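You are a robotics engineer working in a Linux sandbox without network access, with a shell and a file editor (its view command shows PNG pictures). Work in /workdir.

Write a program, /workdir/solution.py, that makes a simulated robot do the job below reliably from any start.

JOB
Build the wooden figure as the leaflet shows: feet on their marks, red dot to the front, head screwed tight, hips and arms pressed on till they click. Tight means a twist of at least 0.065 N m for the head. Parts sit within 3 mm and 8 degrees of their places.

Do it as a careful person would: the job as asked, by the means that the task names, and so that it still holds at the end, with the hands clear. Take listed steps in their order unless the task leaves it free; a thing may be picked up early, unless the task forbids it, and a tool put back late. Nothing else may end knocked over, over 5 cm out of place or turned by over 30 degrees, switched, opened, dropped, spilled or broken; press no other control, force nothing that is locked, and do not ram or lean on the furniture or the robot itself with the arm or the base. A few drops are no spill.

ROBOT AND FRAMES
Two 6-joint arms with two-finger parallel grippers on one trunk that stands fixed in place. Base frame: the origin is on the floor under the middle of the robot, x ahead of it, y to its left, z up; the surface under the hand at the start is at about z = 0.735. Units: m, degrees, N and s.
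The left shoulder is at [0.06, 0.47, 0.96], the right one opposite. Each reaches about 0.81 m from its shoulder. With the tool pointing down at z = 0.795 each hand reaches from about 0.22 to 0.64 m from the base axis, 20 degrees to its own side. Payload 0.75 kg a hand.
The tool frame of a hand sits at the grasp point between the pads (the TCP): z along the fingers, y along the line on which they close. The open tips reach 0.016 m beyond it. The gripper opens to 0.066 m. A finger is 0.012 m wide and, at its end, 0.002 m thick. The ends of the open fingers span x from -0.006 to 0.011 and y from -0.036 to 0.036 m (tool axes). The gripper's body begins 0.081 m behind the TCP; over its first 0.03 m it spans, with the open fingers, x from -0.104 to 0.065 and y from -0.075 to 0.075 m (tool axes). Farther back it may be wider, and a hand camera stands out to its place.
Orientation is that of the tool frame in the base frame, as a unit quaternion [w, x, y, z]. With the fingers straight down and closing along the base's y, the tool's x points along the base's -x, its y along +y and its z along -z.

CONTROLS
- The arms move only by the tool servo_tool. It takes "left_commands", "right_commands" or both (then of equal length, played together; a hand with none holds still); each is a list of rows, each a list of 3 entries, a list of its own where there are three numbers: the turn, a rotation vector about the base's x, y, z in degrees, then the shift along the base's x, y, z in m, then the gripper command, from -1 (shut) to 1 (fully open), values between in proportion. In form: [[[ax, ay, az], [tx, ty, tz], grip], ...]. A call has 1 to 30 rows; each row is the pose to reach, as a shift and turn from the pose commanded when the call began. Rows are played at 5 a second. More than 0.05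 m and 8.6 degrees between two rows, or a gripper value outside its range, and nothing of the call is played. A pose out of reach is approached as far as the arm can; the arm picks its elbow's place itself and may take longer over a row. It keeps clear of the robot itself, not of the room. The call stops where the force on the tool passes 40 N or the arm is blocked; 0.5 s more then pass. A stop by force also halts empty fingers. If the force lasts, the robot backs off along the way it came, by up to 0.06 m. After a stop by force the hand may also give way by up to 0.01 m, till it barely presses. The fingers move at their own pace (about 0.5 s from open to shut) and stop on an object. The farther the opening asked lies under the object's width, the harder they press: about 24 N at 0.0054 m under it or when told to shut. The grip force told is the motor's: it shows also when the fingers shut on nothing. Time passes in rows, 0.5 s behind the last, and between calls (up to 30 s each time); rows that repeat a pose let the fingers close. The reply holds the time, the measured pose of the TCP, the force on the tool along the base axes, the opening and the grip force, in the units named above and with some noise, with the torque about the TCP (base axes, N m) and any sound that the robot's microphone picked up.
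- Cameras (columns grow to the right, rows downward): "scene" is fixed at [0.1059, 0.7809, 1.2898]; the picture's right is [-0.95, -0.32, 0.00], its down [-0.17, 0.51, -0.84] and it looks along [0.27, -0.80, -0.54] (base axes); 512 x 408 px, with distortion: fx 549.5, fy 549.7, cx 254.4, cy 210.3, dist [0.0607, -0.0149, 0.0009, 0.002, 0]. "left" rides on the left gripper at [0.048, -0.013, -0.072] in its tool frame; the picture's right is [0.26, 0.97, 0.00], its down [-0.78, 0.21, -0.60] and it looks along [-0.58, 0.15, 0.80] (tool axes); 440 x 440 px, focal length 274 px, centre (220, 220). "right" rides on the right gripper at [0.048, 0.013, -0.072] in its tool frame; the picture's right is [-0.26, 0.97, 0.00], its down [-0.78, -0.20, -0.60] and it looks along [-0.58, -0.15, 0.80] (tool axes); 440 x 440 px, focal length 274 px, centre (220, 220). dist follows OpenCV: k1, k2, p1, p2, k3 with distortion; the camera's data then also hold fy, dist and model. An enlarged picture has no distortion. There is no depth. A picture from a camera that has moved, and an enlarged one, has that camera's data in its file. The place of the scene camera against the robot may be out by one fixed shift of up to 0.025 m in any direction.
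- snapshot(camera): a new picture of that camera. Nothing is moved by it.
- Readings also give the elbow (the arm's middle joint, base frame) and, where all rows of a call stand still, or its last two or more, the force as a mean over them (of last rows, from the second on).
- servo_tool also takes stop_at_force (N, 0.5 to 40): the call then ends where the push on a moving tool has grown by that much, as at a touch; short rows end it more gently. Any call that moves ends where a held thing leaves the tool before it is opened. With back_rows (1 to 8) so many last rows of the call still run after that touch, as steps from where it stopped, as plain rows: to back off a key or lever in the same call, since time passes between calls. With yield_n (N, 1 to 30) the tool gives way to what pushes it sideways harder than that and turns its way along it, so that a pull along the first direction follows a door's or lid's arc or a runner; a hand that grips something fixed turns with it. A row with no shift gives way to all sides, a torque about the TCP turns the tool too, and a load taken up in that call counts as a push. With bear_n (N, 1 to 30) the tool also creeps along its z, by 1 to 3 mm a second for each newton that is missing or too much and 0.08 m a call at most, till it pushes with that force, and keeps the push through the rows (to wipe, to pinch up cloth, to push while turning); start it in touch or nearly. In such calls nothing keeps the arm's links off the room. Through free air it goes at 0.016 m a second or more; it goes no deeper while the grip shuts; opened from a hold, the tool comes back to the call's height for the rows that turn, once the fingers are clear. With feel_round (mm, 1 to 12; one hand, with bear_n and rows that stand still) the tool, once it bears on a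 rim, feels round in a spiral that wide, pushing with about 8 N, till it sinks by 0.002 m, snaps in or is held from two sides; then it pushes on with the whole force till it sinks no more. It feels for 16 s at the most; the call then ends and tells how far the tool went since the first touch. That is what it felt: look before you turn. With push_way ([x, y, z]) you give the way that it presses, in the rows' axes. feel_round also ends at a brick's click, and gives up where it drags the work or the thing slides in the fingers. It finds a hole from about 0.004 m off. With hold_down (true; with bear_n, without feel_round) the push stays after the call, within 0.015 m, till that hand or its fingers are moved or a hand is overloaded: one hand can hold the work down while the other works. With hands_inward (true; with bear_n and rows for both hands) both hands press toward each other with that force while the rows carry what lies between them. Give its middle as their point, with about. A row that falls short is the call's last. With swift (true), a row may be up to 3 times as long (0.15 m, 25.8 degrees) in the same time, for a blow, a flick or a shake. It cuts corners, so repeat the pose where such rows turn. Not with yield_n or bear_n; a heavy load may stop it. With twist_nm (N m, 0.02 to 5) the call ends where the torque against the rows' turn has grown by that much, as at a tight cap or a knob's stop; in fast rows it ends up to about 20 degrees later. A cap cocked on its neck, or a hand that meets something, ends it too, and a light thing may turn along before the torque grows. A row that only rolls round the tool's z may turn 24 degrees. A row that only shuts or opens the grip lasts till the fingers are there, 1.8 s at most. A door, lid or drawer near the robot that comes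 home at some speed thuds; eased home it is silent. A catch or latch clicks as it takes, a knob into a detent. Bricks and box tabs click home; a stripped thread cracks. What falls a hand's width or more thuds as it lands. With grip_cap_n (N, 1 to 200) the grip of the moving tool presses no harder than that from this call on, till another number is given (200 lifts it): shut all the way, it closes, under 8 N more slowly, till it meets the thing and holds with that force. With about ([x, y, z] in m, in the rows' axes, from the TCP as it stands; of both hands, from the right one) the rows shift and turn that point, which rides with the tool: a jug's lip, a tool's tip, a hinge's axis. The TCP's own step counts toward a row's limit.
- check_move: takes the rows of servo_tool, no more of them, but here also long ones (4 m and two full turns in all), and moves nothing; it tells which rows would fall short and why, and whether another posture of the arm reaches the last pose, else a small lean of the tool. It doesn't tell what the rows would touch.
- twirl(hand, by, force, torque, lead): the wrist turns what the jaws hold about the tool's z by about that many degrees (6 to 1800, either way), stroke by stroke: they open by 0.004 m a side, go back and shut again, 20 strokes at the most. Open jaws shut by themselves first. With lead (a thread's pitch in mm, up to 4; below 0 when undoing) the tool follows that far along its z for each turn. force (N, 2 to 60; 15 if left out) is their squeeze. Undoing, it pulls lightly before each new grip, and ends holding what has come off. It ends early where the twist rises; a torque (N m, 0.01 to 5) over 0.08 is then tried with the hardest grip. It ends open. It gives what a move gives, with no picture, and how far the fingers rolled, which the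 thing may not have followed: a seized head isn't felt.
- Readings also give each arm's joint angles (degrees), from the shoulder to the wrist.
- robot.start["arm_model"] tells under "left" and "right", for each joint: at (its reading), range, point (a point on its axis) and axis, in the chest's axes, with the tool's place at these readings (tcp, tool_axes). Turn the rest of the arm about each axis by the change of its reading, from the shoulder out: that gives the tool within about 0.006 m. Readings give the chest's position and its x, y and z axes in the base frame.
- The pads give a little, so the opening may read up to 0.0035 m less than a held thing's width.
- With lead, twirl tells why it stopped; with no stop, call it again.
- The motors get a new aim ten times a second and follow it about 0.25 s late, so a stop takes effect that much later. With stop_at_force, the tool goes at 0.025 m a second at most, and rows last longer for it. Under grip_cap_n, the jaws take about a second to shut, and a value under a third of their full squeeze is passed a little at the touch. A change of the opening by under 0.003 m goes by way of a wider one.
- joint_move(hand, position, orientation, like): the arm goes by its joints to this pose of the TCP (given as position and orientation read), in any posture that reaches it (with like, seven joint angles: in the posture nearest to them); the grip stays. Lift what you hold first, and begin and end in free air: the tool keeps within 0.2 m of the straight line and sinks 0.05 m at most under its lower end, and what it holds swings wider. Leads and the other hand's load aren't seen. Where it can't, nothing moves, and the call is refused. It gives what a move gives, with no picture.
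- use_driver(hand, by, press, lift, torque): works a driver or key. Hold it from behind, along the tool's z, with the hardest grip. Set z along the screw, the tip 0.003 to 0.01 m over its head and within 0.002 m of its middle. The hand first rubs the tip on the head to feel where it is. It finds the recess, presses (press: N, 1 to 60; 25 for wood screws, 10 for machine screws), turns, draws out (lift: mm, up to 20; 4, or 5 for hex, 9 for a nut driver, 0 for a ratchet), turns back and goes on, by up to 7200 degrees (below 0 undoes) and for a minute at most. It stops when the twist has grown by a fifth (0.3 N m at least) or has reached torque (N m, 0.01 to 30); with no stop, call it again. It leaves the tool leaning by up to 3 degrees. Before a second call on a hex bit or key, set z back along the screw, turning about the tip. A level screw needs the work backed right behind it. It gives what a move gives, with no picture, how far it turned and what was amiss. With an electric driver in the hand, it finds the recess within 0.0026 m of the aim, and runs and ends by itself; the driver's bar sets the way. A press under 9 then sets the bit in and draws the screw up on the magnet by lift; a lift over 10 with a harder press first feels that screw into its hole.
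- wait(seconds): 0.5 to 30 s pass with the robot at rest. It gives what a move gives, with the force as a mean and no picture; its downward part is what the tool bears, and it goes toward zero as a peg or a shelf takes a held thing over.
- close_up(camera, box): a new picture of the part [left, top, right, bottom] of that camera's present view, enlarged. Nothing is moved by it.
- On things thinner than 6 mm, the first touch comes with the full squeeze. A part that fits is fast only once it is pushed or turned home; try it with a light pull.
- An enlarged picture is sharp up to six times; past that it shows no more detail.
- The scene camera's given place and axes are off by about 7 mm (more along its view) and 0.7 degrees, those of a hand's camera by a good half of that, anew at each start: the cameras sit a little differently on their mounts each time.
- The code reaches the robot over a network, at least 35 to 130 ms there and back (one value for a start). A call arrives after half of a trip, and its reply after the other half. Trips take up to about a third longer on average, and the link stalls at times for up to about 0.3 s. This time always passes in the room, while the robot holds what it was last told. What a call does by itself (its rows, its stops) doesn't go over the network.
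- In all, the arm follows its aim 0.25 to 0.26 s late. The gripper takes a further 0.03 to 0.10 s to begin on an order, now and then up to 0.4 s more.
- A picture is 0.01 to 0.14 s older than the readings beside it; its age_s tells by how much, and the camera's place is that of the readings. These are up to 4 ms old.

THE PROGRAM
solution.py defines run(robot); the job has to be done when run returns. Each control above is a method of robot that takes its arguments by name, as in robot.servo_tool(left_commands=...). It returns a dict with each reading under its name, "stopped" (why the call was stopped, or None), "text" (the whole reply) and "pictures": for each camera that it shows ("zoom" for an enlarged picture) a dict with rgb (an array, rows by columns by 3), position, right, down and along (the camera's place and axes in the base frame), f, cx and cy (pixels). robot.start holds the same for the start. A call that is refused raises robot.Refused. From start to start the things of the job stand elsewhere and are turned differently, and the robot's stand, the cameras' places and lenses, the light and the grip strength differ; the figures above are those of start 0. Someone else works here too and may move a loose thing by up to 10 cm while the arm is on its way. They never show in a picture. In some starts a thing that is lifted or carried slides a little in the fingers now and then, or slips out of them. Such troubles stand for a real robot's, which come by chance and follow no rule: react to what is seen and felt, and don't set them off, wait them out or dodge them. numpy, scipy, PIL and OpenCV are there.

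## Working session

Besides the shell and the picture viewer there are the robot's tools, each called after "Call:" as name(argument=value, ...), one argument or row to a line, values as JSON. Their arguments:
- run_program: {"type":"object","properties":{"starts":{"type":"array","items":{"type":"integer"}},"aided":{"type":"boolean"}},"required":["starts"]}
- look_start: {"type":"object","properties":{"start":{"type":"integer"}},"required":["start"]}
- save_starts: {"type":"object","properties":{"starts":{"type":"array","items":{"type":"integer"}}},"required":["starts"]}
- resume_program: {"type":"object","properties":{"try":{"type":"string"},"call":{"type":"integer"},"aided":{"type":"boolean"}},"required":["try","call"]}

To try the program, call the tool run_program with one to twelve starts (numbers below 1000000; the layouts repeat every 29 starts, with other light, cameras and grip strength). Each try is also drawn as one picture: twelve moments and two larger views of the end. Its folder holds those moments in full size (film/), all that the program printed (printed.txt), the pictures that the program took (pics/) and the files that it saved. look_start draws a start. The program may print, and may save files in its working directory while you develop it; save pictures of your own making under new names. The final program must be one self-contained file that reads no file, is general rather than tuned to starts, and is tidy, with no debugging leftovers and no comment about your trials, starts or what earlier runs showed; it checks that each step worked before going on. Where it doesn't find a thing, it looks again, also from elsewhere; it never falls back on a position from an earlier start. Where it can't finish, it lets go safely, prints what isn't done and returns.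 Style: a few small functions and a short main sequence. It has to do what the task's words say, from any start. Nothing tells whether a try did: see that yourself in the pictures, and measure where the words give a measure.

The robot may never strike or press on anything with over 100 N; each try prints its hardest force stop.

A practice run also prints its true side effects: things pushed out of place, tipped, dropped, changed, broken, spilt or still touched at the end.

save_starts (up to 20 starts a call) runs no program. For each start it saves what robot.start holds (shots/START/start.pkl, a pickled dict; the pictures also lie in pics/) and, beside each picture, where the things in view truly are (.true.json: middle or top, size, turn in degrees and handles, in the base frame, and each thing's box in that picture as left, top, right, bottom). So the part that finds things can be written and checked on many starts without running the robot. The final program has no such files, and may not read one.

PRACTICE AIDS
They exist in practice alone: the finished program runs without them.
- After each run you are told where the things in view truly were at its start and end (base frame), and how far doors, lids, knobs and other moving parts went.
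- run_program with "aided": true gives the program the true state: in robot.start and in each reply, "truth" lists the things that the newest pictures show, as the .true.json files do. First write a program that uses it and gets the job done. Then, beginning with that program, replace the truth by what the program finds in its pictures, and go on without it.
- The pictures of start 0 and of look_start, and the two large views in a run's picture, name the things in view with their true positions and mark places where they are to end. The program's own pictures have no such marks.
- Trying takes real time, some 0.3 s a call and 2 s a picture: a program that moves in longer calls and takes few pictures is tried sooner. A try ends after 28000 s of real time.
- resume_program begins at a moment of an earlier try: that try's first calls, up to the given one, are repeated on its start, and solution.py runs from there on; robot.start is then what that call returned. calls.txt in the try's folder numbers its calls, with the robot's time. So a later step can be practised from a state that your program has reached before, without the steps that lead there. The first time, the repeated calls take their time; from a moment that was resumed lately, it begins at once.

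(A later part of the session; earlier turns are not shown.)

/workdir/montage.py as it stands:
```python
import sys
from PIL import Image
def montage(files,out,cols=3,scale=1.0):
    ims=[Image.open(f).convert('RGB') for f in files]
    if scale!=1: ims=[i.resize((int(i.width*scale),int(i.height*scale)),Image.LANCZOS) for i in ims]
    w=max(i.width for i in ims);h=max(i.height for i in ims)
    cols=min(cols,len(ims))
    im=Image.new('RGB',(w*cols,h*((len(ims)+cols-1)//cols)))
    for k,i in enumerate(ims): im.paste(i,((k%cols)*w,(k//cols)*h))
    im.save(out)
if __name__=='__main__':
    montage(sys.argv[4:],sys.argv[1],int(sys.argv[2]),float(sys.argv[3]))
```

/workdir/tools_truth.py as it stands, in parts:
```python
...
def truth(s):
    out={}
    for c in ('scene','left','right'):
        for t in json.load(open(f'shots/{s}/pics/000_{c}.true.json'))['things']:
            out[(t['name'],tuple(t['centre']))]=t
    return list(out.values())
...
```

View /workdir/tmp/m.png

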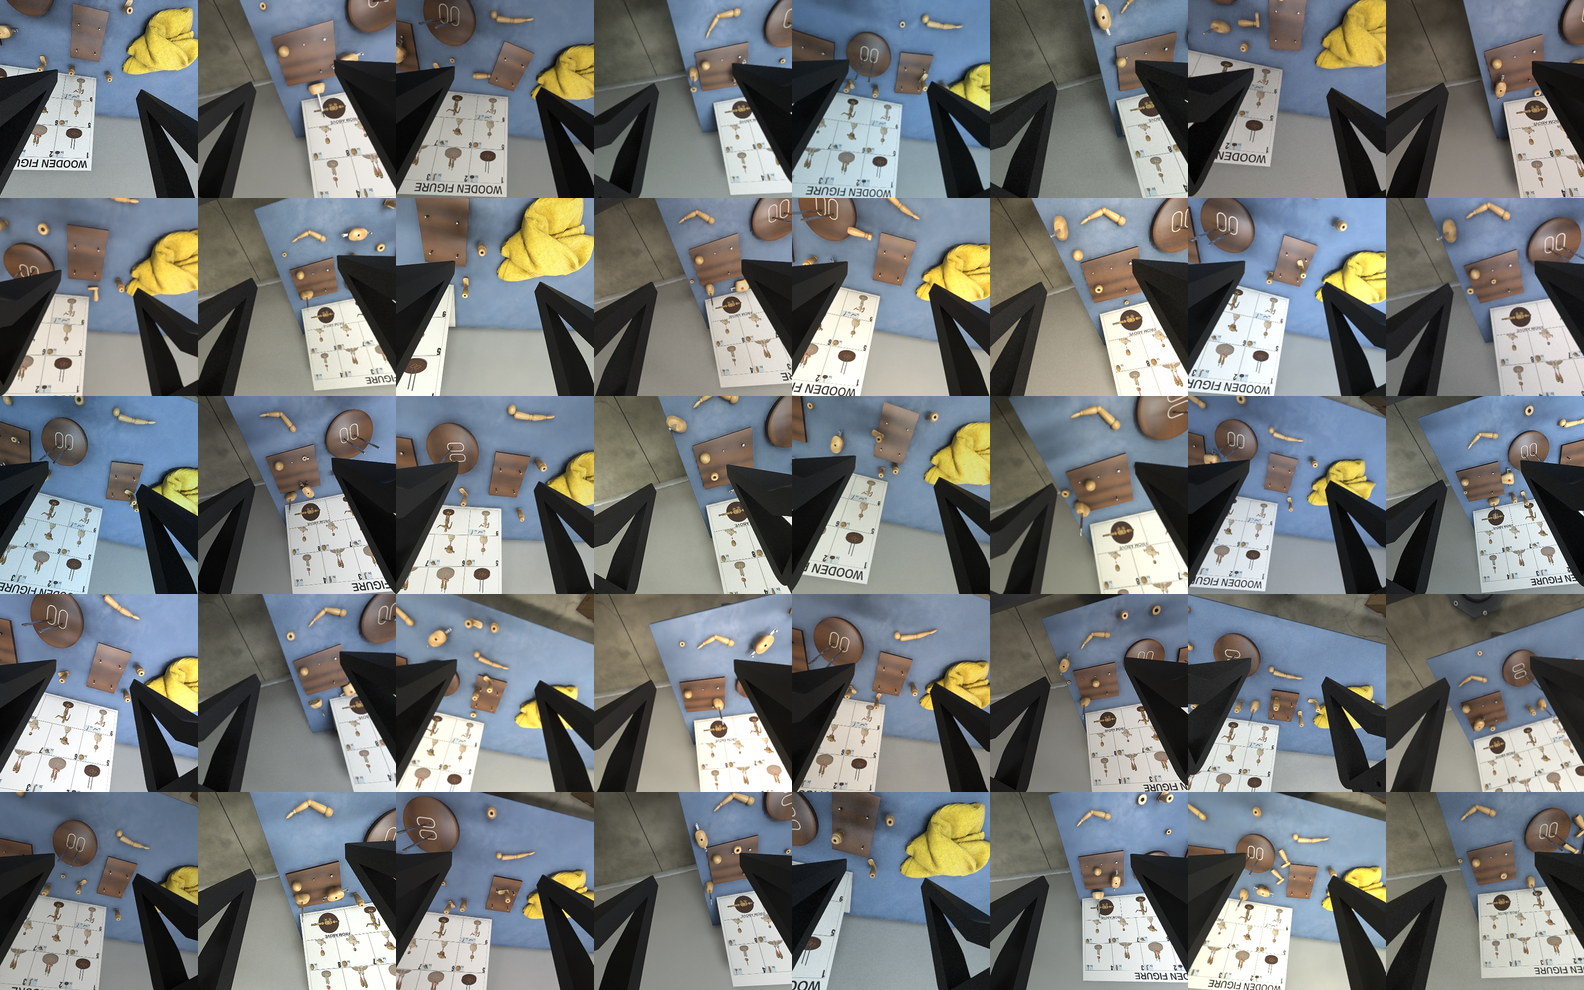

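```bash
cd /workdir; cat > dev0.py <<'E'
import numpy as np, pickle, time
from scipy.spatial.transform import Rotation
np.set_printoptions(precision=4,suppress=True,linewidth=160)
def rot(v): return Rotation.from_rotvec(v).as_matrix()
def rotvec(R): return Rotation.from_matrix(R).as_rotvec()
def rz(a): return rot([0,0,a])
def ry(a): return rot([0,a,0])
def pose(R=np.eye(3),p=(0,0,0)):
    T=np.eye(4);T[:3,:3]=R;T[:3,3]=p;return T
inv=np.linalg.inv
SIDE={'left':-1,'right':1}
def shoulder(h): return np.array([0.06,-0.47*SIDE[h],0.96])
def fk(h,a):
    R=rz(a[0])@ry(a[1]);p=shoulder(h)+R@[0.0595,0,0.3]
    R=R@ry(a[2]);p=p+R@[0,0,0.3]
    R=R@rz(a[3])@ry(a[4])@rz(a[5])
    return pose(R,p+R@[0,0,0.1997])
LO=np.radians([-175,-104,2,-175,-105,-175]);HI=np.radians([175,70,178,175,126,175])
def ik(h,T):
    w=T[:3,3]-0.1997*T[:3,2]-shoulder(h)
    a0=np.arctan2(w[1],w[0]);r=np.hypot(w[0],w[1]);d=np.hypot(r,w[2])
    L1=np.hypot(.0595,.3);off=np.arctan2(.0595,.3)
    c=(d*d-L1*L1-.09)/(2*L1*.3)
    if abs(c)>1: return None
    e=np.arccos(c)
    a1=np.arctan2(r,w[2])-np.arctan2(.3*np.sin(e),L1+.3*c)-off
    a2=e+off
    M=(rz(a0)@ry(a1+a2)).T@T[:3,:3]
    a=np.array([a0,a1,a2,np.arctan2(M[1,2],M[0,2]),np.arccos(np.clip(M[2,2],-1,1)),np.arctan2(M[2,1],-M[2,0])])
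    return a if (a>LO).all() and (a<HI).all() else None
def toolR(az,lean,roll=0):
    return rz(np.radians(az))@ry(np.radians(180-lean))@rz(np.radians(roll))
def cam_mount(h):
    s=SIDE[h]
    R=np.array([[-s*0.2558,0.9667,0.0],[-0.7763,-s*0.2054,-0.596],[-0.5762,-s*0.1525,0.803]]).T
    u,_,v=np.linalg.svd(R)
    return pose(u@v,[0.0482,s*0.0128,-0.0726])
class Bot:
    def __init__(s,robot):
        s.r=robot;s.last=robot.start;s.grip={'left':1.,'right':1.};s.log=[]
        for h in SIDE:
            if s.last[h+'_gripper_force']>3: s.grip[h]=-1.
    def T(s,h):
        r=s.last;return pose(Rotation.from_quat(np.roll(r[h+'_orientation'],-1)).as_matrix(),r[h+'_position'])
    def q(s,h):
        q=np.radians(np.array(s.last[h+'_joint angles']))[[0,1,3,4,5,6]];k=SIDE[h]
        return q*[k,1,1,k,1,k]
    def play(s,h,Ts,T0=None,**kw):
        T0=s.T(h) if T0 is None else T0
        while Ts:
            part,Ts=Ts[:30],Ts[30:]
            rows=[[np.degrees(rotvec(T[:3,:3]@T0[:3,:3].T)).tolist(),(T[:3,3]-T0[:3,3]).tolist(),s.grip[h]] for T in part]
            s.last=s.r.servo_tool(**{h+'_commands':rows},**kw)
            if s.last['stopped']: print('STOP',s.last['stopped']);break
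            T0=part[-1]
        return s.last
    def line(s,h,T,step=0.03,astep=7,**kw):
        T0=s.T(h);d=T[:3,3]-T0[:3,3];w=rotvec(T[:3,:3]@T0[:3,:3].T)
        n=int(max(np.linalg.norm(d)/step,np.degrees(np.linalg.norm(w))/astep))+1
        return s.play(h,[pose(rot(w*k/n)@T0[:3,:3],T0[:3,3]+d*k/n) for k in range(1,n+1)],**kw)
    def swing(s,h,T):
        T0=s.T(h);a=ik(h,T0);b=ik(h,T);d=T[:3,3]-T0[:3,3]
        if b is None: raise ValueError('no ik')
        n=int(max(np.linalg.norm(d)/0.035,np.degrees(np.abs(b-a).sum())/8))+1
        return s.play(h,[pose(fk(h,a+(b-a)*k/n)[:3,:3],T0[:3,3]+d*k/n) for k in range(1,n+1)])
    def err(s,h,T):
        M=s.T(h);return (T[:3,3]-M[:3,3])*1000,np.degrees(rotvec(T[:3,:3]@M[:3,:3].T))
    def setgrip(s,h,g,**kw):
        s.grip[h]=g;s.last=s.r.servo_tool(**{h+'_commands':[[[0,0,0],[0,0,0],g]]*3},**kw);return s.last
    def pic(s,h,box=None,tag=''):
        r=s.r.snapshot(camera=h) if box is None else s.r.close_up(camera=h,box=[float(x) for x in box])
        p=list(r['pictures'].values())[0]
        s.log.append(dict(h=h,pic=p,T={k:s.T(k) for k in SIDE},q={k:s.q(k) for k in SIDE},truth=r.get('truth'),tag=tag,last={k:v for k,v in s.last.items() if k not in('pictures','arm_model')}))
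        return p
    def save(s): pickle.dump(s.log,open('log.pkl','wb'))
def aim(h,target,dist,az,lean,roll=0):
    R=toolR(az,lean,roll);C=cam_mount(h)
    return pose(R,np.array(target)-R@(C[:3,3]+dist*C[:3,2]))
def thing(truth,name,k=0):
    l=truth['things'] if isinstance(truth,dict) else truth
    return [t for t in l if t['name']==name][k]
E
cat > solution.py <<'E'
import sys,os; sys.path.insert(0,'/workdir')
from dev0 import *
def run(robot):
    print(os.getcwd())
    b=Bot(robot);t0=time.time()
    base=np.array([0.361,0.087,0.79])
    for h in ('left','right'):
        print(h,fk(h,b.q(h))[:3,3],b.T(h)[:3,3],np.degrees(ik(h,b.T(h))),np.degrees(b.q(h)))
    home={'left':pose(toolR(-20,0),[0.35,0.36,1.05]),'right':pose(toolR(20,0),[0.35,-0.33,1.05])}
    b.swing('right',home['right'])
    for h in ('left','right'):
        s=SIDE[h]
        for dist,az,lean,roll in ((0.3,50,-20,0),(0.28,50,0,0),(0.25,50,20,0),(0.22,50,35,0),(0.22,20,30,0),(0.22,80,30,0),(0.3,50,0,60),(0.3,50,0,-60),(0.3,50,20,120),(0.3,50,20,-120),(0.3,50,30,160),(0.28,50,0,0)):
            T=aim(h,base,dist,az*s,lean,roll)
            if ik(h,T) is None: print('skip',dist,az,lean,roll); continue
            t=time.time();b.swing(h,T);e0=b.err(h,T)
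            b.line(h,T);e1=b.err(h,T);b.line(h,T);e2=b.err(h,T)
            t1=time.time();b.pic(h,box=[100,90,340,330]);t2=time.time()
            print(h,T[:3,3],np.round(np.r_[e0],1),np.round(np.r_[e1],1),np.round(np.r_[e2],1),b.last[h+'_contact_force'],'%.1f %.1f'%(t1-t,t2-t1))
        b.swing(h,home[h])
    b.save();print(time.time()-t0)
E
```

```text
(no output)
```

Call:
run_program(
  starts=[1],
  aided=true,
)

```text
start 1: the program ran to its end; ended at 180 s after 94 calls; force stops 0; side effects: none; picture: runs/005_start1/film.png
truly, at the start (base frame, m): figure base middle [0.361, 0.087, 0.807], turned -90.0 degrees; shin with foot middle [0.25, 0.01, 0.763], turned 39.0 degrees; thigh middle [0.498, 0.183, 0.744], turned -170.0 degrees; shin with foot middle [0.5, 0.044, 0.763], turned -58.0 degrees; thigh middle [0.244, 0.182, 0.763], turned 180.0 degrees; waist ball middle [0.515, -0.192, 0.742], turned 179.0 degrees; chest piece middle [0.463, -0.043, 0.768], turned 157.0 degrees; neck middle [0.465, 0.09, 0.74], turned -36.0 degrees; hips with spine middle [0.456, -0.18, 0.786], turned 180.0 degrees; head middle [0.424, -0.137, 0.764], turned -90.0 degrees; hanging arm middle [0.325, 0.236, 0.742], turned -158.0 degrees; waving arm middle [0.333, -0.082, 0.742], turned -96.0 degrees; leg parts board middle [0.46, 0.266, 0.751], turned -99.0 degrees; trunk parts board middle [0.46, -0.087, 0.749], turned -90.0 degrees; leaflet middle [0.679, 0.087, 0.868], turned -86.0 degrees; yellow t-shirt middle [0.452, 0.469, 0.761], its own corners (two of the hem, then the upper outer ends) [[0.47, 0.461, 0.736], [0.436, 0.519, 0.736], [0.414, 0.556, 0.74], [0.519, 0.396, 0.736]], the middle of its top edge [0.452, 0.584, 0.736],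 24% lying open
truly, at the end (base frame, m): figure base middle [0.361, 0.087, 0.807], turned -90.0 degrees; shin with foot middle [0.25, 0.01, 0.763], turned 39.0 degrees; thigh middle [0.498, 0.183, 0.744], turned -170.0 degrees; shin with foot middle [0.5, 0.044, 0.763], turned -58.0 degrees; thigh middle [0.244, 0.182, 0.763], turned 180.0 degrees; waist ball middle [0.515, -0.192, 0.742], turned 179.0 degrees; chest piece middle [0.463, -0.043, 0.768], turned 157.0 degrees; neck middle [0.465, 0.09, 0.74], turned -36.0 degrees; hips with spine middle [0.456, -0.18, 0.786], turned 180.0 degrees; head middle [0.424, -0.137, 0.764], turned -90.0 degrees; hanging arm middle [0.325, 0.236, 0.742], turned -158.0 degrees; waving arm middle [0.333, -0.082, 0.742], turned -96.0 degrees; yellow t-shirt middle [0.452, 0.469, 0.761], its own corners (two of the hem, then the upper outer ends) [[0.47, 0.461, 0.736], [0.436, 0.519, 0.736], [0.414, 0.556, 0.74], [0.519, 0.396, 0.736]], the middle of its top edge [0.452, 0.584, 0.736], 24% lying open; leg parts board middle [0.46, 0.266, 0.751], turned -99.0 degrees; trunk parts board middle [0.46, -0.087, 0.749], turned -90.0 degrees
97 0.2016 0.8408] [ 1.   1.7  3.2 -0.4 -2.   0.1] [ 0.6 -0.5 -0.1  0.4  0.  -0.1] [ 1.1 -2.7  0.8 -0.3 -0.1 -0.1] [-0.1, -0.4, -3.5] 10.5 1.8
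left [0.3727 0.2154 0.9583] [-2.8  2.1 -3.2  1.2 -0.1  0.5] [-2.7  1.5 -2.3  0.1  0.2 -0. ] [-0.9  0.   1.1 -0.3 -0.  -0. ] [0.7, -0.5, 1.8] 7.0 0.8
left [0.244  0.0329 0.9583] [ 0.6 -1.   1.9 -1.6 -0.3  0.5] [-0.   1.3  4.3 -0.8 -0.2  0. ] [ 1.2  0.7  5.4 -0.3 -0.1 -0.2] [3.4, -9.8, -0.2] 8.1 0.9
left [0.4397 0.1867 0.9597] [ 1.2 -0.3 -1.6 -3.3 -2.4 -0.4] [-0.1  0.2 -0.1 -0.3  0.   0.1] [ 0.1  0.3  0.   0.2 -0.1  0. ] [7.8, -5.6, -0.5] 11.7 1.6
left [0.3088 0.0069 0.9792] [-1.3 -3.7 -7.5 -0.3 -2.4  0.6] [-0.1  2.4 -5.2  0.7 -0.2  0.1] [-1.  -0.1  0.4 -0.2  0.  -0. ] [0.3, -0.4, 2.6] 11.7 1.6
left [0.4222 0.1285 0.9887] [ 2.   1.4 14.3 -2.3 -1.  -0.1] [-0.6 -0.7  1.  -0.1  0.   0.1] [-0.6 -1.  -1.5  0.3  0.3 -0.1] [6.1, -5.2, -1.0] 13.4 0.8
left [0.2654 0.1544 0.9422] [ -1.    2.1 -14.6  -2.1  -1.   -0. ] [ 1.6 -0.7  5.9 -1.2 -0.6 -0.1] [ 0.9 -0.5  1.1 -0.1 -0.3  0.1] [3.2, -6.3, -0.5] 7.8 0.9
skip 0.3 50 -20 0
right [0.2654 0.0196 0.9422] [ 3.2  3.9  4.5  0.5 -0.3 -0.1] [ 0.7 -0.4  0.6  0.   0.3 -0.1] [-0.1 -1.7 -1.2 -0.3  0.4 -0.2] [-3.1, -7.9, -1.6] 5.7 0.8
right [0.2555 0.0007 0.8776] [-2.5  0.9  8.7  1.4 -0.9 -0.2] [ 0.8 -0.6  0.2 -0.4  0.2 -0. ] [ 0.9  0.   0.6 -0.3  0.2 -0.1] [2.9, 9.2, -1.8] 5.4 0.8
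right [0.2654 0.0053 0.8302] [ -0.5  -3.7 -15.7  -1.3   0.4   0.1] [-0.  -0.6 -0.5 -0.2  0.1 -0. ] [-0.1 -0.1  0.4  0.   0.1 -0.2] [0.0, 0.1, 2.4] 4.3 0.9
right [0.2411 0.0654 0.8408] [-1.5  6.7  7.6  1.  -0.2 -0.1] [ 1.  -0.9 -0.4  0.2  0.2 -0.1] [ 1.3 -2.1 -0.4  0.   0.1 -0.1] [-0.5, -0.2, 2.0] 5.3 0.8
right [ 0.3197 -0.0276  0.8408] [ 1.7  0.1  8.5  0.9 -2.4  0.1] [-2.5 -0.2 -0.8 -0.   0.   0.2] [-0.9  0.5  0.4  0.1  0.1  0. ] [5.8, 7.4, -3.7] 9.1 0.9
skip 0.3 50 0 60
right [ 0.3727 -0.0414  0.9583] [ 0.2 -0.4 -7.2 -1.3 -0.9 -0.1] [-0.5 -1.1 -4.5 -0.5  0.2 -0.2] [-0.1 -0.   0.1  0.5  0.1 -0.2] [-3.3, -4.1, 0.5] 6.0 0.9
skip 0.3 50 20 120
right [ 0.4397 -0.0127  0.9597] [ 1.7 -0.8 12.4  0.6 -1.9 -0.1] [-1.   0.6  4.7  0.5 -0.4 -0.1] [-1.9  1.2 -0.1 -0.   0.3 -0.2] [10.3, 12.2, 1.4] 4.0 0.9
right [0.3694 0.1152 0.9999] [ -3.9   9.5  -5.3   6.7   5.  -19.2] [-0.5  1.1  6.2  0.8 -0.2  0.5] [ 0.9 -0.3 -3.4  0.   0.3  0.2] [-3.4, -9.0, -2.5] 11.3 0.9
right [0.2654 0.0196 0.9422] [-1.2 -0.4  4.1  3.4 -2.2  0.7] [ 2.1 -0.   0.   0.2 -0.3 -0.4] [ 1.3 -0.   0.8 -0.1  0.3 -0.4] [4.8, 14.0, 1.4] 6.4 0.9
185.01612210273743
```

```bash
cd /workdir; d=$(ls -d runs/* | tail -1); ls $d; cat $d/printed.txt
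```

```text
calls.txt
film
film.png
log.pkl
pics
printed.txt
solution.py
/workdir/runs/005_start1
left [0.3653 0.2023 1.0434] [0.3654 0.2021 1.0437] [-41.2053   9.6838  80.7626  -0.1064  90.373  -40.976 ] [-41.2   9.7  80.8  -0.1  90.4 -41. ]
right [ 0.3209 -0.1455  1.0334] [ 0.3208 -0.1456  1.0333] [51.2384 11.7262 79.9293 -0.0747 89.1674 51.0109] [51.2 11.8 79.8  0.  89.3 51. ]
left [0.2975 0.1115 0.9908] [-0.2 -2.1 -0.1  0.3 -0.3 -0.6] [ 0.8  0.5 -0.7 -0.   0.1  0.1] [ 0.2  0.7  0.4 -0.   0.1  0.1] [-5.3, 7.5, -2.0] 4.9 0.8
left [0.2654 0.1544 0.9422] [-2.  -0.8  3.8 -0.9 -0.8  0.1] [0.4 0.5 0.  0.  0.1 0.1] [0.5 0.3 0.2 0.  0.1 0.1] [3.8, -4.8, -0.6] 5.2 0.9
left [0.2555 0.1733 0.8776] [ 0.8 -2.5 -3.4 -0.   0.1  0.2] [ 0.2 -0.4 -3.6  0.8  0.5  0.2] [ 0.6 -0.4  0.8  0.2  0.1 -0.4] [-2.1, 4.8, 0.0] 4.4 0.7
left [0.2654 0.1687 0.8302] [ 1.9 -0.  -1.3  0.1  0.1  0.2] [-0.3  0.9  1.1 -0.3  0.3  0.6] [-0.3  0.7  1.3 -0.1 -0.3 -0.3] [-1.3, 1.1, 0.2] 8.1 0.8
left [0.2411 0.1086 0.8408] [-0.8 -0.8 -0.2 -0.2  0.4  0.1] [-0.6 -0.7  0.2  0.   0.2 -0.4] [ 0.9  1.   0.1 -0.3 -0.2  0.2] [-1.2, 2.2, 3.0] 5.8 0.8
left [0.3197 0.2016 0.8408] [ 1.   1.7  3.2 -0.4 -2.   0.1] [ 0.6 -0.5 -0.1  0.4  0.  -0.1] [ 1.1 -2.7  0.8 -0.3 -0.1 -0.1] [-0.1, -0.4, -3.5] 10.5 1.8
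left [0.3727 0.2154 0.9583] [-2.8  2.1 -3.2  1.2 -0.1  0.5] [-2.7  1.5 -2.3  0.1  0.2 -0. ] [-0.9  0.   1.1 -0.3 -0.  -0. ] [0.7, -0.5, 1.8] 7.0 0.8
left [0.244  0.0329 0.9583] [ 0.6 -1.   1.9 -1.6 -0.3  0.5] [-0.   1.3  4.3 -0.8 -0.2  0. ] [ 1.2  0.7  5.4 -0.3 -0.1 -0.2] [3.4, -9.8, -0.2] 8.1 0.9
left [0.4397 0.1867 0.9597] [ 1.2 -0.3 -1.6 -3.3 -2.4 -0.4] [-0.1  0.2 -0.1 -0.3  0.   0.1] [ 0.1  0.3  0.   0.2 -0.1  0. ] [7.8, -5.6, -0.5] 11.7 1.6
left [0.3088 0.0069 0.9792] [-1.3 -3.7 -7.5 -0.3 -2.4  0.6] [-0.1  2.4 -5.2  0.7 -0.2  0.1] [-1.  -0.1  0.4 -0.2  0.  -0. ] [0.3, -0.4, 2.6] 11.7 1.6
left [0.4222 0.1285 0.9887] [ 2.   1.4 14.3 -2.3 -1.  -0.1] [-0.6 -0.7  1.  -0.1  0.   0.1] [-0.6 -1.  -1.5  0.3  0.3 -0.1] [6.1, -5.2, -1.0] 13.4 0.8
left [0.2654 0.1544 0.9422] [ -1.    2.1 -14.6  -2.1  -1.   -0. ] [ 1.6 -0.7  5.9 -1.2 -0.6 -0.1] [ 0.9 -0.5  1.1 -0.1 -0.3  0.1] [3.2, -6.3, -0.5] 7.8 0.9
skip 0.3 50 -20 0
right [0.2654 0.0196 0.9422] [ 3.2  3.9  4.5  0.5 -0.3 -0.1] [ 0.7 -0.4  0.6  0.   0.3 -0.1] [-0.1 -1.7 -1.2 -0.3  0.4 -0.2] [-3.1, -7.9, -1.6] 5.7 0.8
right [0.2555 0.0007 0.8776] [-2.5  0.9  8.7  1.4 -0.9 -0.2] [ 0.8 -0.6  0.2 -0.4  0.2 -0. ] [ 0.9  0.   0.6 -0.3  0.2 -0.1] [2.9, 9.2, -1.8] 5.4 0.8
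right [0.2654 0.0053 0.8302] [ -0.5  -3.7 -15.7  -1.3   0.4   0.1] [-0.  -0.6 -0.5 -0.2  0.1 -0. ] [-0.1 -0.1  0.4  0.   0.1 -0.2] [0.0, 0.1, 2.4] 4.3 0.9
right [0.2411 0.0654 0.8408] [-1.5  6.7  7.6  1.  -0.2 -0.1] [ 1.  -0.9 -0.4  0.2  0.2 -0.1] [ 1.3 -2.1 -0.4  0.   0.1 -0.1] [-0.5, -0.2, 2.0] 5.3 0.8
right [ 0.3197 -0.0276  0.8408] [ 1.7  0.1  8.5  0.9 -2.4  0.1] [-2.5 -0.2 -0.8 -0.   0.   0.2] [-0.9  0.5  0.4  0.1  0.1  0. ] [5.8, 7.4, -3.7] 9.1 0.9
skip 0.3 50 0 60
right [ 0.3727 -0.0414  0.9583] [ 0.2 -0.4 -7.2 -1.3 -0.9 -0.1] [-0.5 -1.1 -4.5 -0.5  0.2 -0.2] [-0.1 -0.   0.1  0.5  0.1 -0.2] [-3.3, -4.1, 0.5] 6.0 0.9
skip 0.3 50 20 120
right [ 0.4397 -0.0127  0.9597] [ 1.7 -0.8 12.4  0.6 -1.9 -0.1] [-1.   0.6  4.7  0.5 -0.4 -0.1] [-1.9  1.2 -0.1 -0.   0.3 -0.2] [10.3, 12.2, 1.4] 4.0 0.9
right [0.3694 0.1152 0.9999] [ -3.9   9.5  -5.3   6.7   5.  -19.2] [-0.5  1.1  6.2  0.8 -0.2  0.5] [ 0.9 -0.3 -3.4  0.   0.3  0.2] [-3.4, -9.0, -2.5] 11.3 0.9
right [0.2654 0.0196 0.9422] [-1.2 -0.4  4.1  3.4 -2.2  0.7] [ 2.1 -0.   0.   0.2 -0.3 -0.4] [ 1.3 -0.   0.8 -0.1  0.3 -0.4] [4.8, 14.0, 1.4] 6.4 0.9
185.01612210273743
```

```bash
cd /workdir; python3 montage.py tmp/m.png 4 1 $(ls runs/005_start1/pics/*zoom*.png | head -8); python3 - <<'E'
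import pickle
L=pickle.load(open('runs/005_start1/log.pkl','rb'))
print(L[1]['truth'][:3])
print({k:v for k,v in L[1]['pic'].items() if k!='rgb'})
E
cat > solution.py <<'E'
import sys,os; sys.path.insert(0,'/workdir')
from dev0 import *
def run(robot):
    b=Bot(robot);t0=time.time()
    base=np.array(thing(robot.start['truth'],'figure base')['centre'])-[0,0,0.017]
    home={'left':pose(toolR(-20,0),[0.35,0.36,1.05]),'right':pose(toolR(20,0),[0.35,-0.33,1.05])}
    b.swing('right',home['right'])
    for h in ('left','right'):
        s=SIDE[h]
        for dist,az,lean,roll in ((0.3,50,-20,0),(0.28,50,0,0),(0.22,50,35,0),(0.22,20,30,0),(0.22,80,30,0),(0.3,50,0,60),(0.3,50,0,-60)):
            T=aim(h,base,dist,az*s,lean,roll)
            if ik(h,T) is None: continue
            b.swing(h,T);b.pic(h,box=[100,90,340,330])
        b.swing(h,home[h])
    b.save();print(t0,time.time()-t0)
E
```

```text
[{'name': 'figure base', 'centre': [0.361, 0.087, 0.807], 'size': [0.124, 0.124, 0.144], 'yaw': -90.0, 'tilt': 0, 'foot_top_z': [0.735, 0.879]}, {'name': 'shin with foot', 'centre': [0.25, 0.01, 0.763], 'size': [0.017, 0.035, 0.056], 'yaw': 39.0, 'tilt': 0, 'foot_top_z': [0.735, 0.791]}, {'name': 'thigh', 'centre': [0.498, 0.183, 0.744], 'size': [0.021, 0.021, 0.056], 'yaw': -170.0, 'tilt': 84, 'foot_top_z': [0.728, 0.761]}]
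{'position': array([0.224 , 0.1836, 1.0144]), 'right': array([ 0.5772,  0.8167, -0.0017]), 'down': array([ 0.6551, -0.4618,  0.598 ]), 'along': array([ 0.4876, -0.3462, -0.8015]), 'f': 502.1, 'cx': 220.0, 'cy': 238.3, 'age_s': 0.037}
```

View /workdir/tmp/m.png

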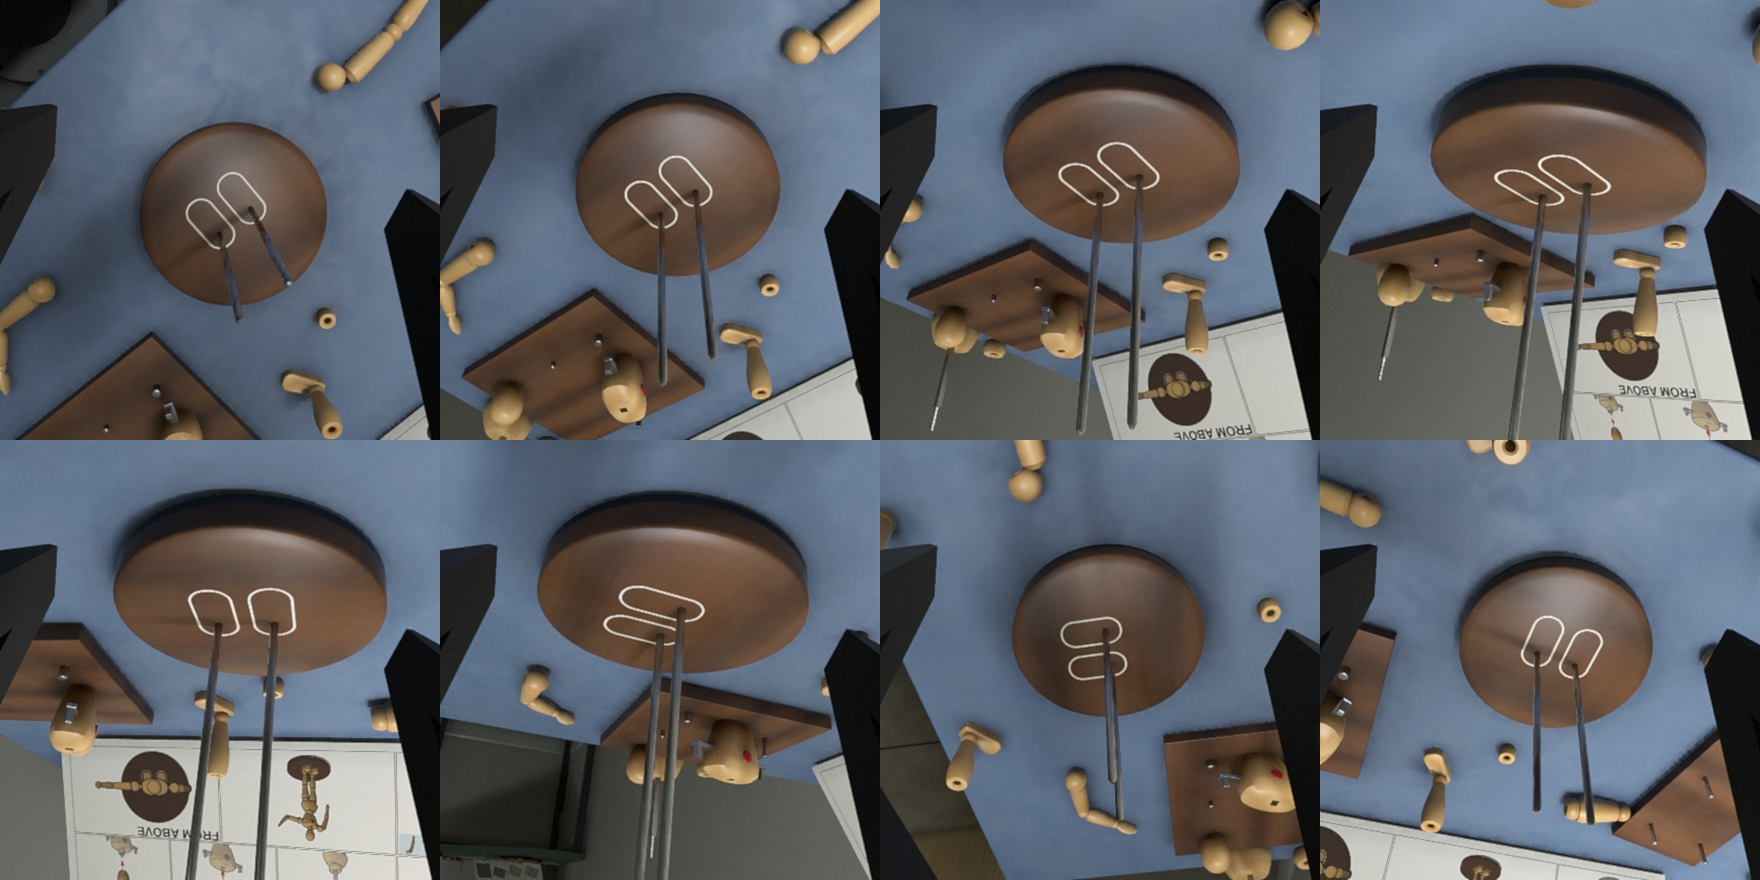

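Call:
run_program(
  starts=[0,5,7,8],
  aided=true,
)

```text
start 0: the program ran to its end; ended at 88 s after 30 calls; force stops 0; side effects: none; picture: runs/006_start0/film.png
truly, at the start (base frame, m): figure base middle [0.326, 0.131, 0.807], turned -83.0 degrees; shin with foot middle [0.509, 0.153, 0.763], turned -77.0 degrees; thigh middle [0.514, 0.248, 0.763], turned -67.0 degrees; shin with foot middle [0.318, 0.376, 0.763], turned -110.0 degrees; thigh middle [0.516, 0.373, 0.763], turned -170.0 degrees; waist ball middle [0.201, 0.212, 0.742], turned 123.0 degrees; chest piece middle [0.435, 0.061, 0.756], turned 104.0 degrees; neck middle [0.278, -0.106, 0.74], turned 76.0 degrees; hips with spine middle [0.537, -0.024, 0.774], turned 94.0 degrees; head middle [0.374, -0.087, 0.764], turned -90.0 degrees; hanging arm middle [0.294, 0.271, 0.742], turned -175.0 degrees; waving arm middle [0.247, -0.027, 0.742], turned -138.0 degrees; trunk parts board middle [0.41, -0.037, 0.749], turned -90.0 degrees; leg parts board middle [0.41, 0.285, 0.751], turned -90.0 degrees; leaflet middle [0.642, 0.127, 0.868], turned -90.0 degrees; yellow t-shirt middle [0.402, 0.519, 0.761], its own corners (two of the hem, then the upper outer ends) [[0.42, 0.511, 0.736], [0.386, 0.57, 0.736], [0.364, 0.606, 0.74], [0.469, 0.446, 0.736]], the middle of its top edge [0.402, 0.634, 0.736], 24% lying open
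truly, at the end (base frame, m): figure base middle [0.326, 0.131, 0.807], turned -83.0 degrees; shin with foot middle [0.509, 0.153, 0.763], turned -77.0 degrees; thigh middle [0.514, 0.248, 0.763], turned -67.0 degrees; shin with foot middle [0.318, 0.376, 0.763], turned -110.0 degrees; thigh middle [0.516, 0.373, 0.763], turned -170.0 degrees; waist ball middle [0.201, 0.212, 0.742], turned 123.0 degrees; chest piece middle [0.435, 0.061, 0.756], turned 104.0 degrees; neck middle [0.278, -0.106, 0.74], turned 76.0 degrees; hips with spine middle [0.537, -0.024, 0.774], turned 94.0 degrees; head middle [0.374, -0.087, 0.764], turned -90.0 degrees; hanging arm middle [0.294, 0.271, 0.742], turned -175.0 degrees; waving arm middle [0.247, -0.027, 0.742], turned -138.0 degrees; leg parts board middle [0.41, 0.285, 0.751], turned -90.0 degrees; yellow t-shirt middle [0.402, 0.519, 0.761], its own corners (two of the hem, then the upper outer ends) [[0.42, 0.511, 0.736], [0.386, 0.57, 0.736], [0.364, 0.606, 0.74], [0.469, 0.446, 0.736]], the middle of its top edge [0.402, 0.634, 0.736], 24% lying open; trunk parts board middle [0.41, -0.037, 0.749], turned -90.0 degrees; leaflet middle [0.642, 0.127, 0.868], turned -90.0 degrees
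1798056578.4022002 81.8432765007019

start 5: the program ran to its end; ended at 94 s after 30 calls; force stops 0; side effects: none; picture: runs/006_start5/film.png
truly, at the start (base frame, m): figure base middle [0.328, 0.137, 0.807], turned -87.0 degrees; shin with foot middle [0.53, 0.336, 0.763], turned -84.0 degrees; thigh middle [0.422, 0.366, 0.763], turned -146.0 degrees; shin with foot middle [0.284, 0.373, 0.763], turned -139.0 degrees; thigh middle [0.211, 0.162, 0.763], turned 65.0 degrees; waist ball middle [0.496, 0.126, 0.742], turned -118.0 degrees; chest piece middle [0.517, 0.029, 0.748], turned -90.0 degrees; neck middle [0.451, -0.139, 0.74], turned -98.0 degrees; hips with spine middle [0.512, -0.084, 0.791], turned -4.0 degrees; head middle [0.374, -0.087, 0.764], turned -90.0 degrees; hanging arm middle [0.27, 0.279, 0.742], turned -164.0 degrees; waving arm middle [0.275, -0.066, 0.742], turned -139.0 degrees; leg parts board middle [0.41, 0.285, 0.751], turned -90.0 degrees; yellow t-shirt middle [0.402, 0.519, 0.761], its own corners (two of the hem, then the upper outer ends) [[0.42, 0.511, 0.736], [0.386, 0.57, 0.736], [0.364, 0.606, 0.74], [0.468, 0.446, 0.736]], the middle of its top edge [0.402, 0.634, 0.736], 24% lying open; trunk parts board middle [0.41, -0.037, 0.749], turned -90.0 degrees; leaflet middle [0.643, 0.095, 0.868], turned -89.0 degrees
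truly, at the end (base frame, m): figure base middle [0.328, 0.137, 0.807], turned -87.0 degrees; shin with foot middle [0.53, 0.336, 0.763], turned -84.0 degrees; thigh middle [0.422, 0.366, 0.763], turned -146.0 degrees; shin with foot middle [0.284, 0.373, 0.763], turned -139.0 degrees; thigh middle [0.211, 0.162, 0.763], turned 65.0 degrees; waist ball middle [0.496, 0.126, 0.742], turned -118.0 degrees; chest piece middle [0.517, 0.029, 0.748], turned -90.0 degrees; neck middle [0.451, -0.139, 0.74], turned -98.0 degrees; hips with spine middle [0.512, -0.084, 0.791], turned -4.0 degrees; head middle [0.374, -0.087, 0.764], turned -90.0 degrees; hanging arm middle [0.27, 0.279, 0.742], turned -164.0 degrees; waving arm middle [0.275, -0.066, 0.742], turned -139.0 degrees; leg parts board middle [0.41, 0.285, 0.751], turned -90.0 degrees; yellow t-shirt middle [0.402, 0.519, 0.761], its own corners (two of the hem, then the upper outer ends) [[0.42, 0.511, 0.736], [0.386, 0.57, 0.736], [0.364, 0.606, 0.74], [0.468, 0.446, 0.736]], the middle of its top edge [0.402, 0.634, 0.736], 24% lying open; trunk parts board middle [0.41, -0.037, 0.749], turned -90.0 degrees
1798056578.8444679 90.58809351921082

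start 7: the program ran to its end; ended at 85 s after 30 calls; force stops 0; side effects: none; picture: runs/006_start7/film.png
truly, at the start (base frame, m): figure base middle [0.413, 0.067, 0.807], turned -88.0 degrees; shin with foot middle [0.447, 0.272, 0.775], turned -54.0 degrees; thigh middle [0.253, 0.106, 0.763], turned -35.0 degrees; shin with foot middle [0.516, 0.195, 0.763], turned 84.0 degrees; thigh middle [0.322, 0.318, 0.763], turned 147.0 degrees; waist ball middle [0.492, -0.177, 0.742], turned -46.0 degrees; chest piece middle [0.269, 0.039, 0.756], turned 40.0 degrees; neck middle [0.47, -0.098, 0.752], turned -173.0 degrees; hips with spine middle [0.319, -0.173, 0.786], turned -16.0 degrees; head middle [0.43, -0.141, 0.764], turned -119.0 degrees; hanging arm middle [0.286, 0.198, 0.742], turned -169.0 degrees; waving arm middle [0.311, -0.078, 0.742], turned -135.0 degrees; trunk parts board middle [0.474, -0.091, 0.749], turned -86.0 degrees; leg parts board middle [0.455, 0.252, 0.751], turned -89.0 degrees; yellow t-shirt middle [0.452, 0.469, 0.761], its own corners (two of the hem, then the upper outer ends) [[0.47, 0.461, 0.736], [0.436, 0.519, 0.736], [0.414, 0.556, 0.74], [0.519, 0.396, 0.736]], the middle of its top edge [0.452, 0.584, 0.736], 24% lying open; leaflet middle [0.683, 0.075, 0.868], turned -91.0 degrees
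truly, at the end (base frame, m): figure base middle [0.413, 0.067, 0.807], turned -88.0 degrees; shin with foot middle [0.447, 0.272, 0.775], turned -54.0 degrees; thigh middle [0.253, 0.106, 0.763], turned -35.0 degrees; shin with foot middle [0.516, 0.195, 0.763], turned 84.0 degrees; thigh middle [0.322, 0.318, 0.763], turned 147.0 degrees; waist ball middle [0.492, -0.177, 0.742], turned -46.0 degrees; chest piece middle [0.269, 0.039, 0.756], turned 40.0 degrees; neck middle [0.47, -0.098, 0.752], turned -173.0 degrees; hips with spine middle [0.319, -0.173, 0.786], turned -16.0 degrees; head middle [0.43, -0.141, 0.764], turned -119.0 degrees; hanging arm middle [0.286, 0.198, 0.742], turned -169.0 degrees; waving arm middle [0.311, -0.078, 0.742], turned -135.0 degrees; yellow t-shirt middle [0.452, 0.469, 0.761], its own corners (two of the hem, then the upper outer ends) [[0.47, 0.461, 0.736], [0.436, 0.519, 0.736], [0.414, 0.556, 0.74], [0.519, 0.396, 0.736]], the middle of its top edge [0.452, 0.584, 0.736], 24% lying open; leg parts board middle [0.455, 0.252, 0.751], turned -89.0 degrees; trunk parts board middle [0.474, -0.091, 0.749], turned -86.0 degrees
1798056579.7602627 82.11430263519287

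start 8: the program ran to its end; ended at 82 s after 30 calls; force stops 0; side effects: none; picture: runs/006_start8/film.png
truly, at the start (base frame, m): figure base middle [0.393, 0.034, 0.807], turned -84.0 degrees; shin with foot middle [0.482, 0.264, 0.775], turned -9.0 degrees; thigh middle [0.496, -0.005, 0.763], turned -69.0 degrees; shin with foot middle [0.528, 0.302, 0.763], turned 95.0 degrees; thigh middle [0.279, -0.001, 0.763], turned -137.0 degrees; waist ball middle [0.287, 0.052, 0.742], turned 153.0 degrees; chest piece middle [0.524, -0.109, 0.768], turned 26.0 degrees; neck middle [0.419, -0.097, 0.752], turned -92.0 degrees; hips with spine middle [0.552, -0.179, 0.786], turned 104.0 degrees; head middle [0.419, -0.175, 0.764], turned 31.0 degrees; hanging arm middle [0.281, 0.186, 0.742], turned -160.0 degrees; waving arm middle [0.313, -0.143, 0.742], turned -157.0 degrees; trunk parts board middle [0.46, -0.137, 0.749], turned -90.0 degrees; leg parts board middle [0.461, 0.233, 0.751], turned -79.0 degrees; leaflet middle [0.689, -0.005, 0.868], turned -90.0 degrees; yellow t-shirt middle [0.452, 0.419, 0.761], its own corners (two of the hem, then the upper outer ends) [[0.47, 0.411, 0.736], [0.436, 0.469, 0.736], [0.414, 0.506, 0.74], [0.519, 0.346, 0.736]], the middle of its top edge [0.452, 0.534, 0.736], 24% lying open
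truly, at the end (base frame, m): figure base middle [0.423, 0.077, 0.807], turned -87.0 degrees; shin with foot middle [0.482, 0.264, 0.775], turned -9.0 degrees; thigh middle [0.496, -0.005, 0.763], turned -69.0 degrees; shin with foot middle [0.528, 0.302, 0.763], turned 95.0 degrees; waist ball middle [0.287, 0.052, 0.742], turned 153.0 degrees; chest piece middle [0.524, -0.109, 0.768], turned 26.0 degrees; neck middle [0.419, -0.097, 0.752], turned -92.0 degrees; hips with spine middle [0.552, -0.179, 0.786], turned 104.0 degrees; head middle [0.419, -0.175, 0.764], turned 31.0 degrees; hanging arm middle [0.281, 0.186, 0.742], turned -160.0 degrees; waving arm middle [0.313, -0.143, 0.742], turned -157.0 degrees; yellow t-shirt middle [0.452, 0.419, 0.761], its own corners (two of the hem, then the upper outer ends) [[0.47, 0.411, 0.736], [0.436, 0.469, 0.736], [0.414, 0.506, 0.74], [0.519, 0.346, 0.736]], the middle of its top edge [0.452, 0.534, 0.736], 24% lying open; leg parts board middle [0.461, 0.233, 0.751], turned -79.0 degrees; trunk parts board middle [0.46, -0.137, 0.749], turned -90.0 degrees
1798056581.4644213 80.66437149047852
```

```bash
cd /workdir; tail -qn1 $(ls -d runs/* | tail -4 | sed 's/$/\/printed.txt/')
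```

```text
1798056578.4022002 81.8432765007019
1798056578.8444679 90.58809351921082
1798056579.7602627 82.11430263519287
1798056581.4644213 80.66437149047852
```

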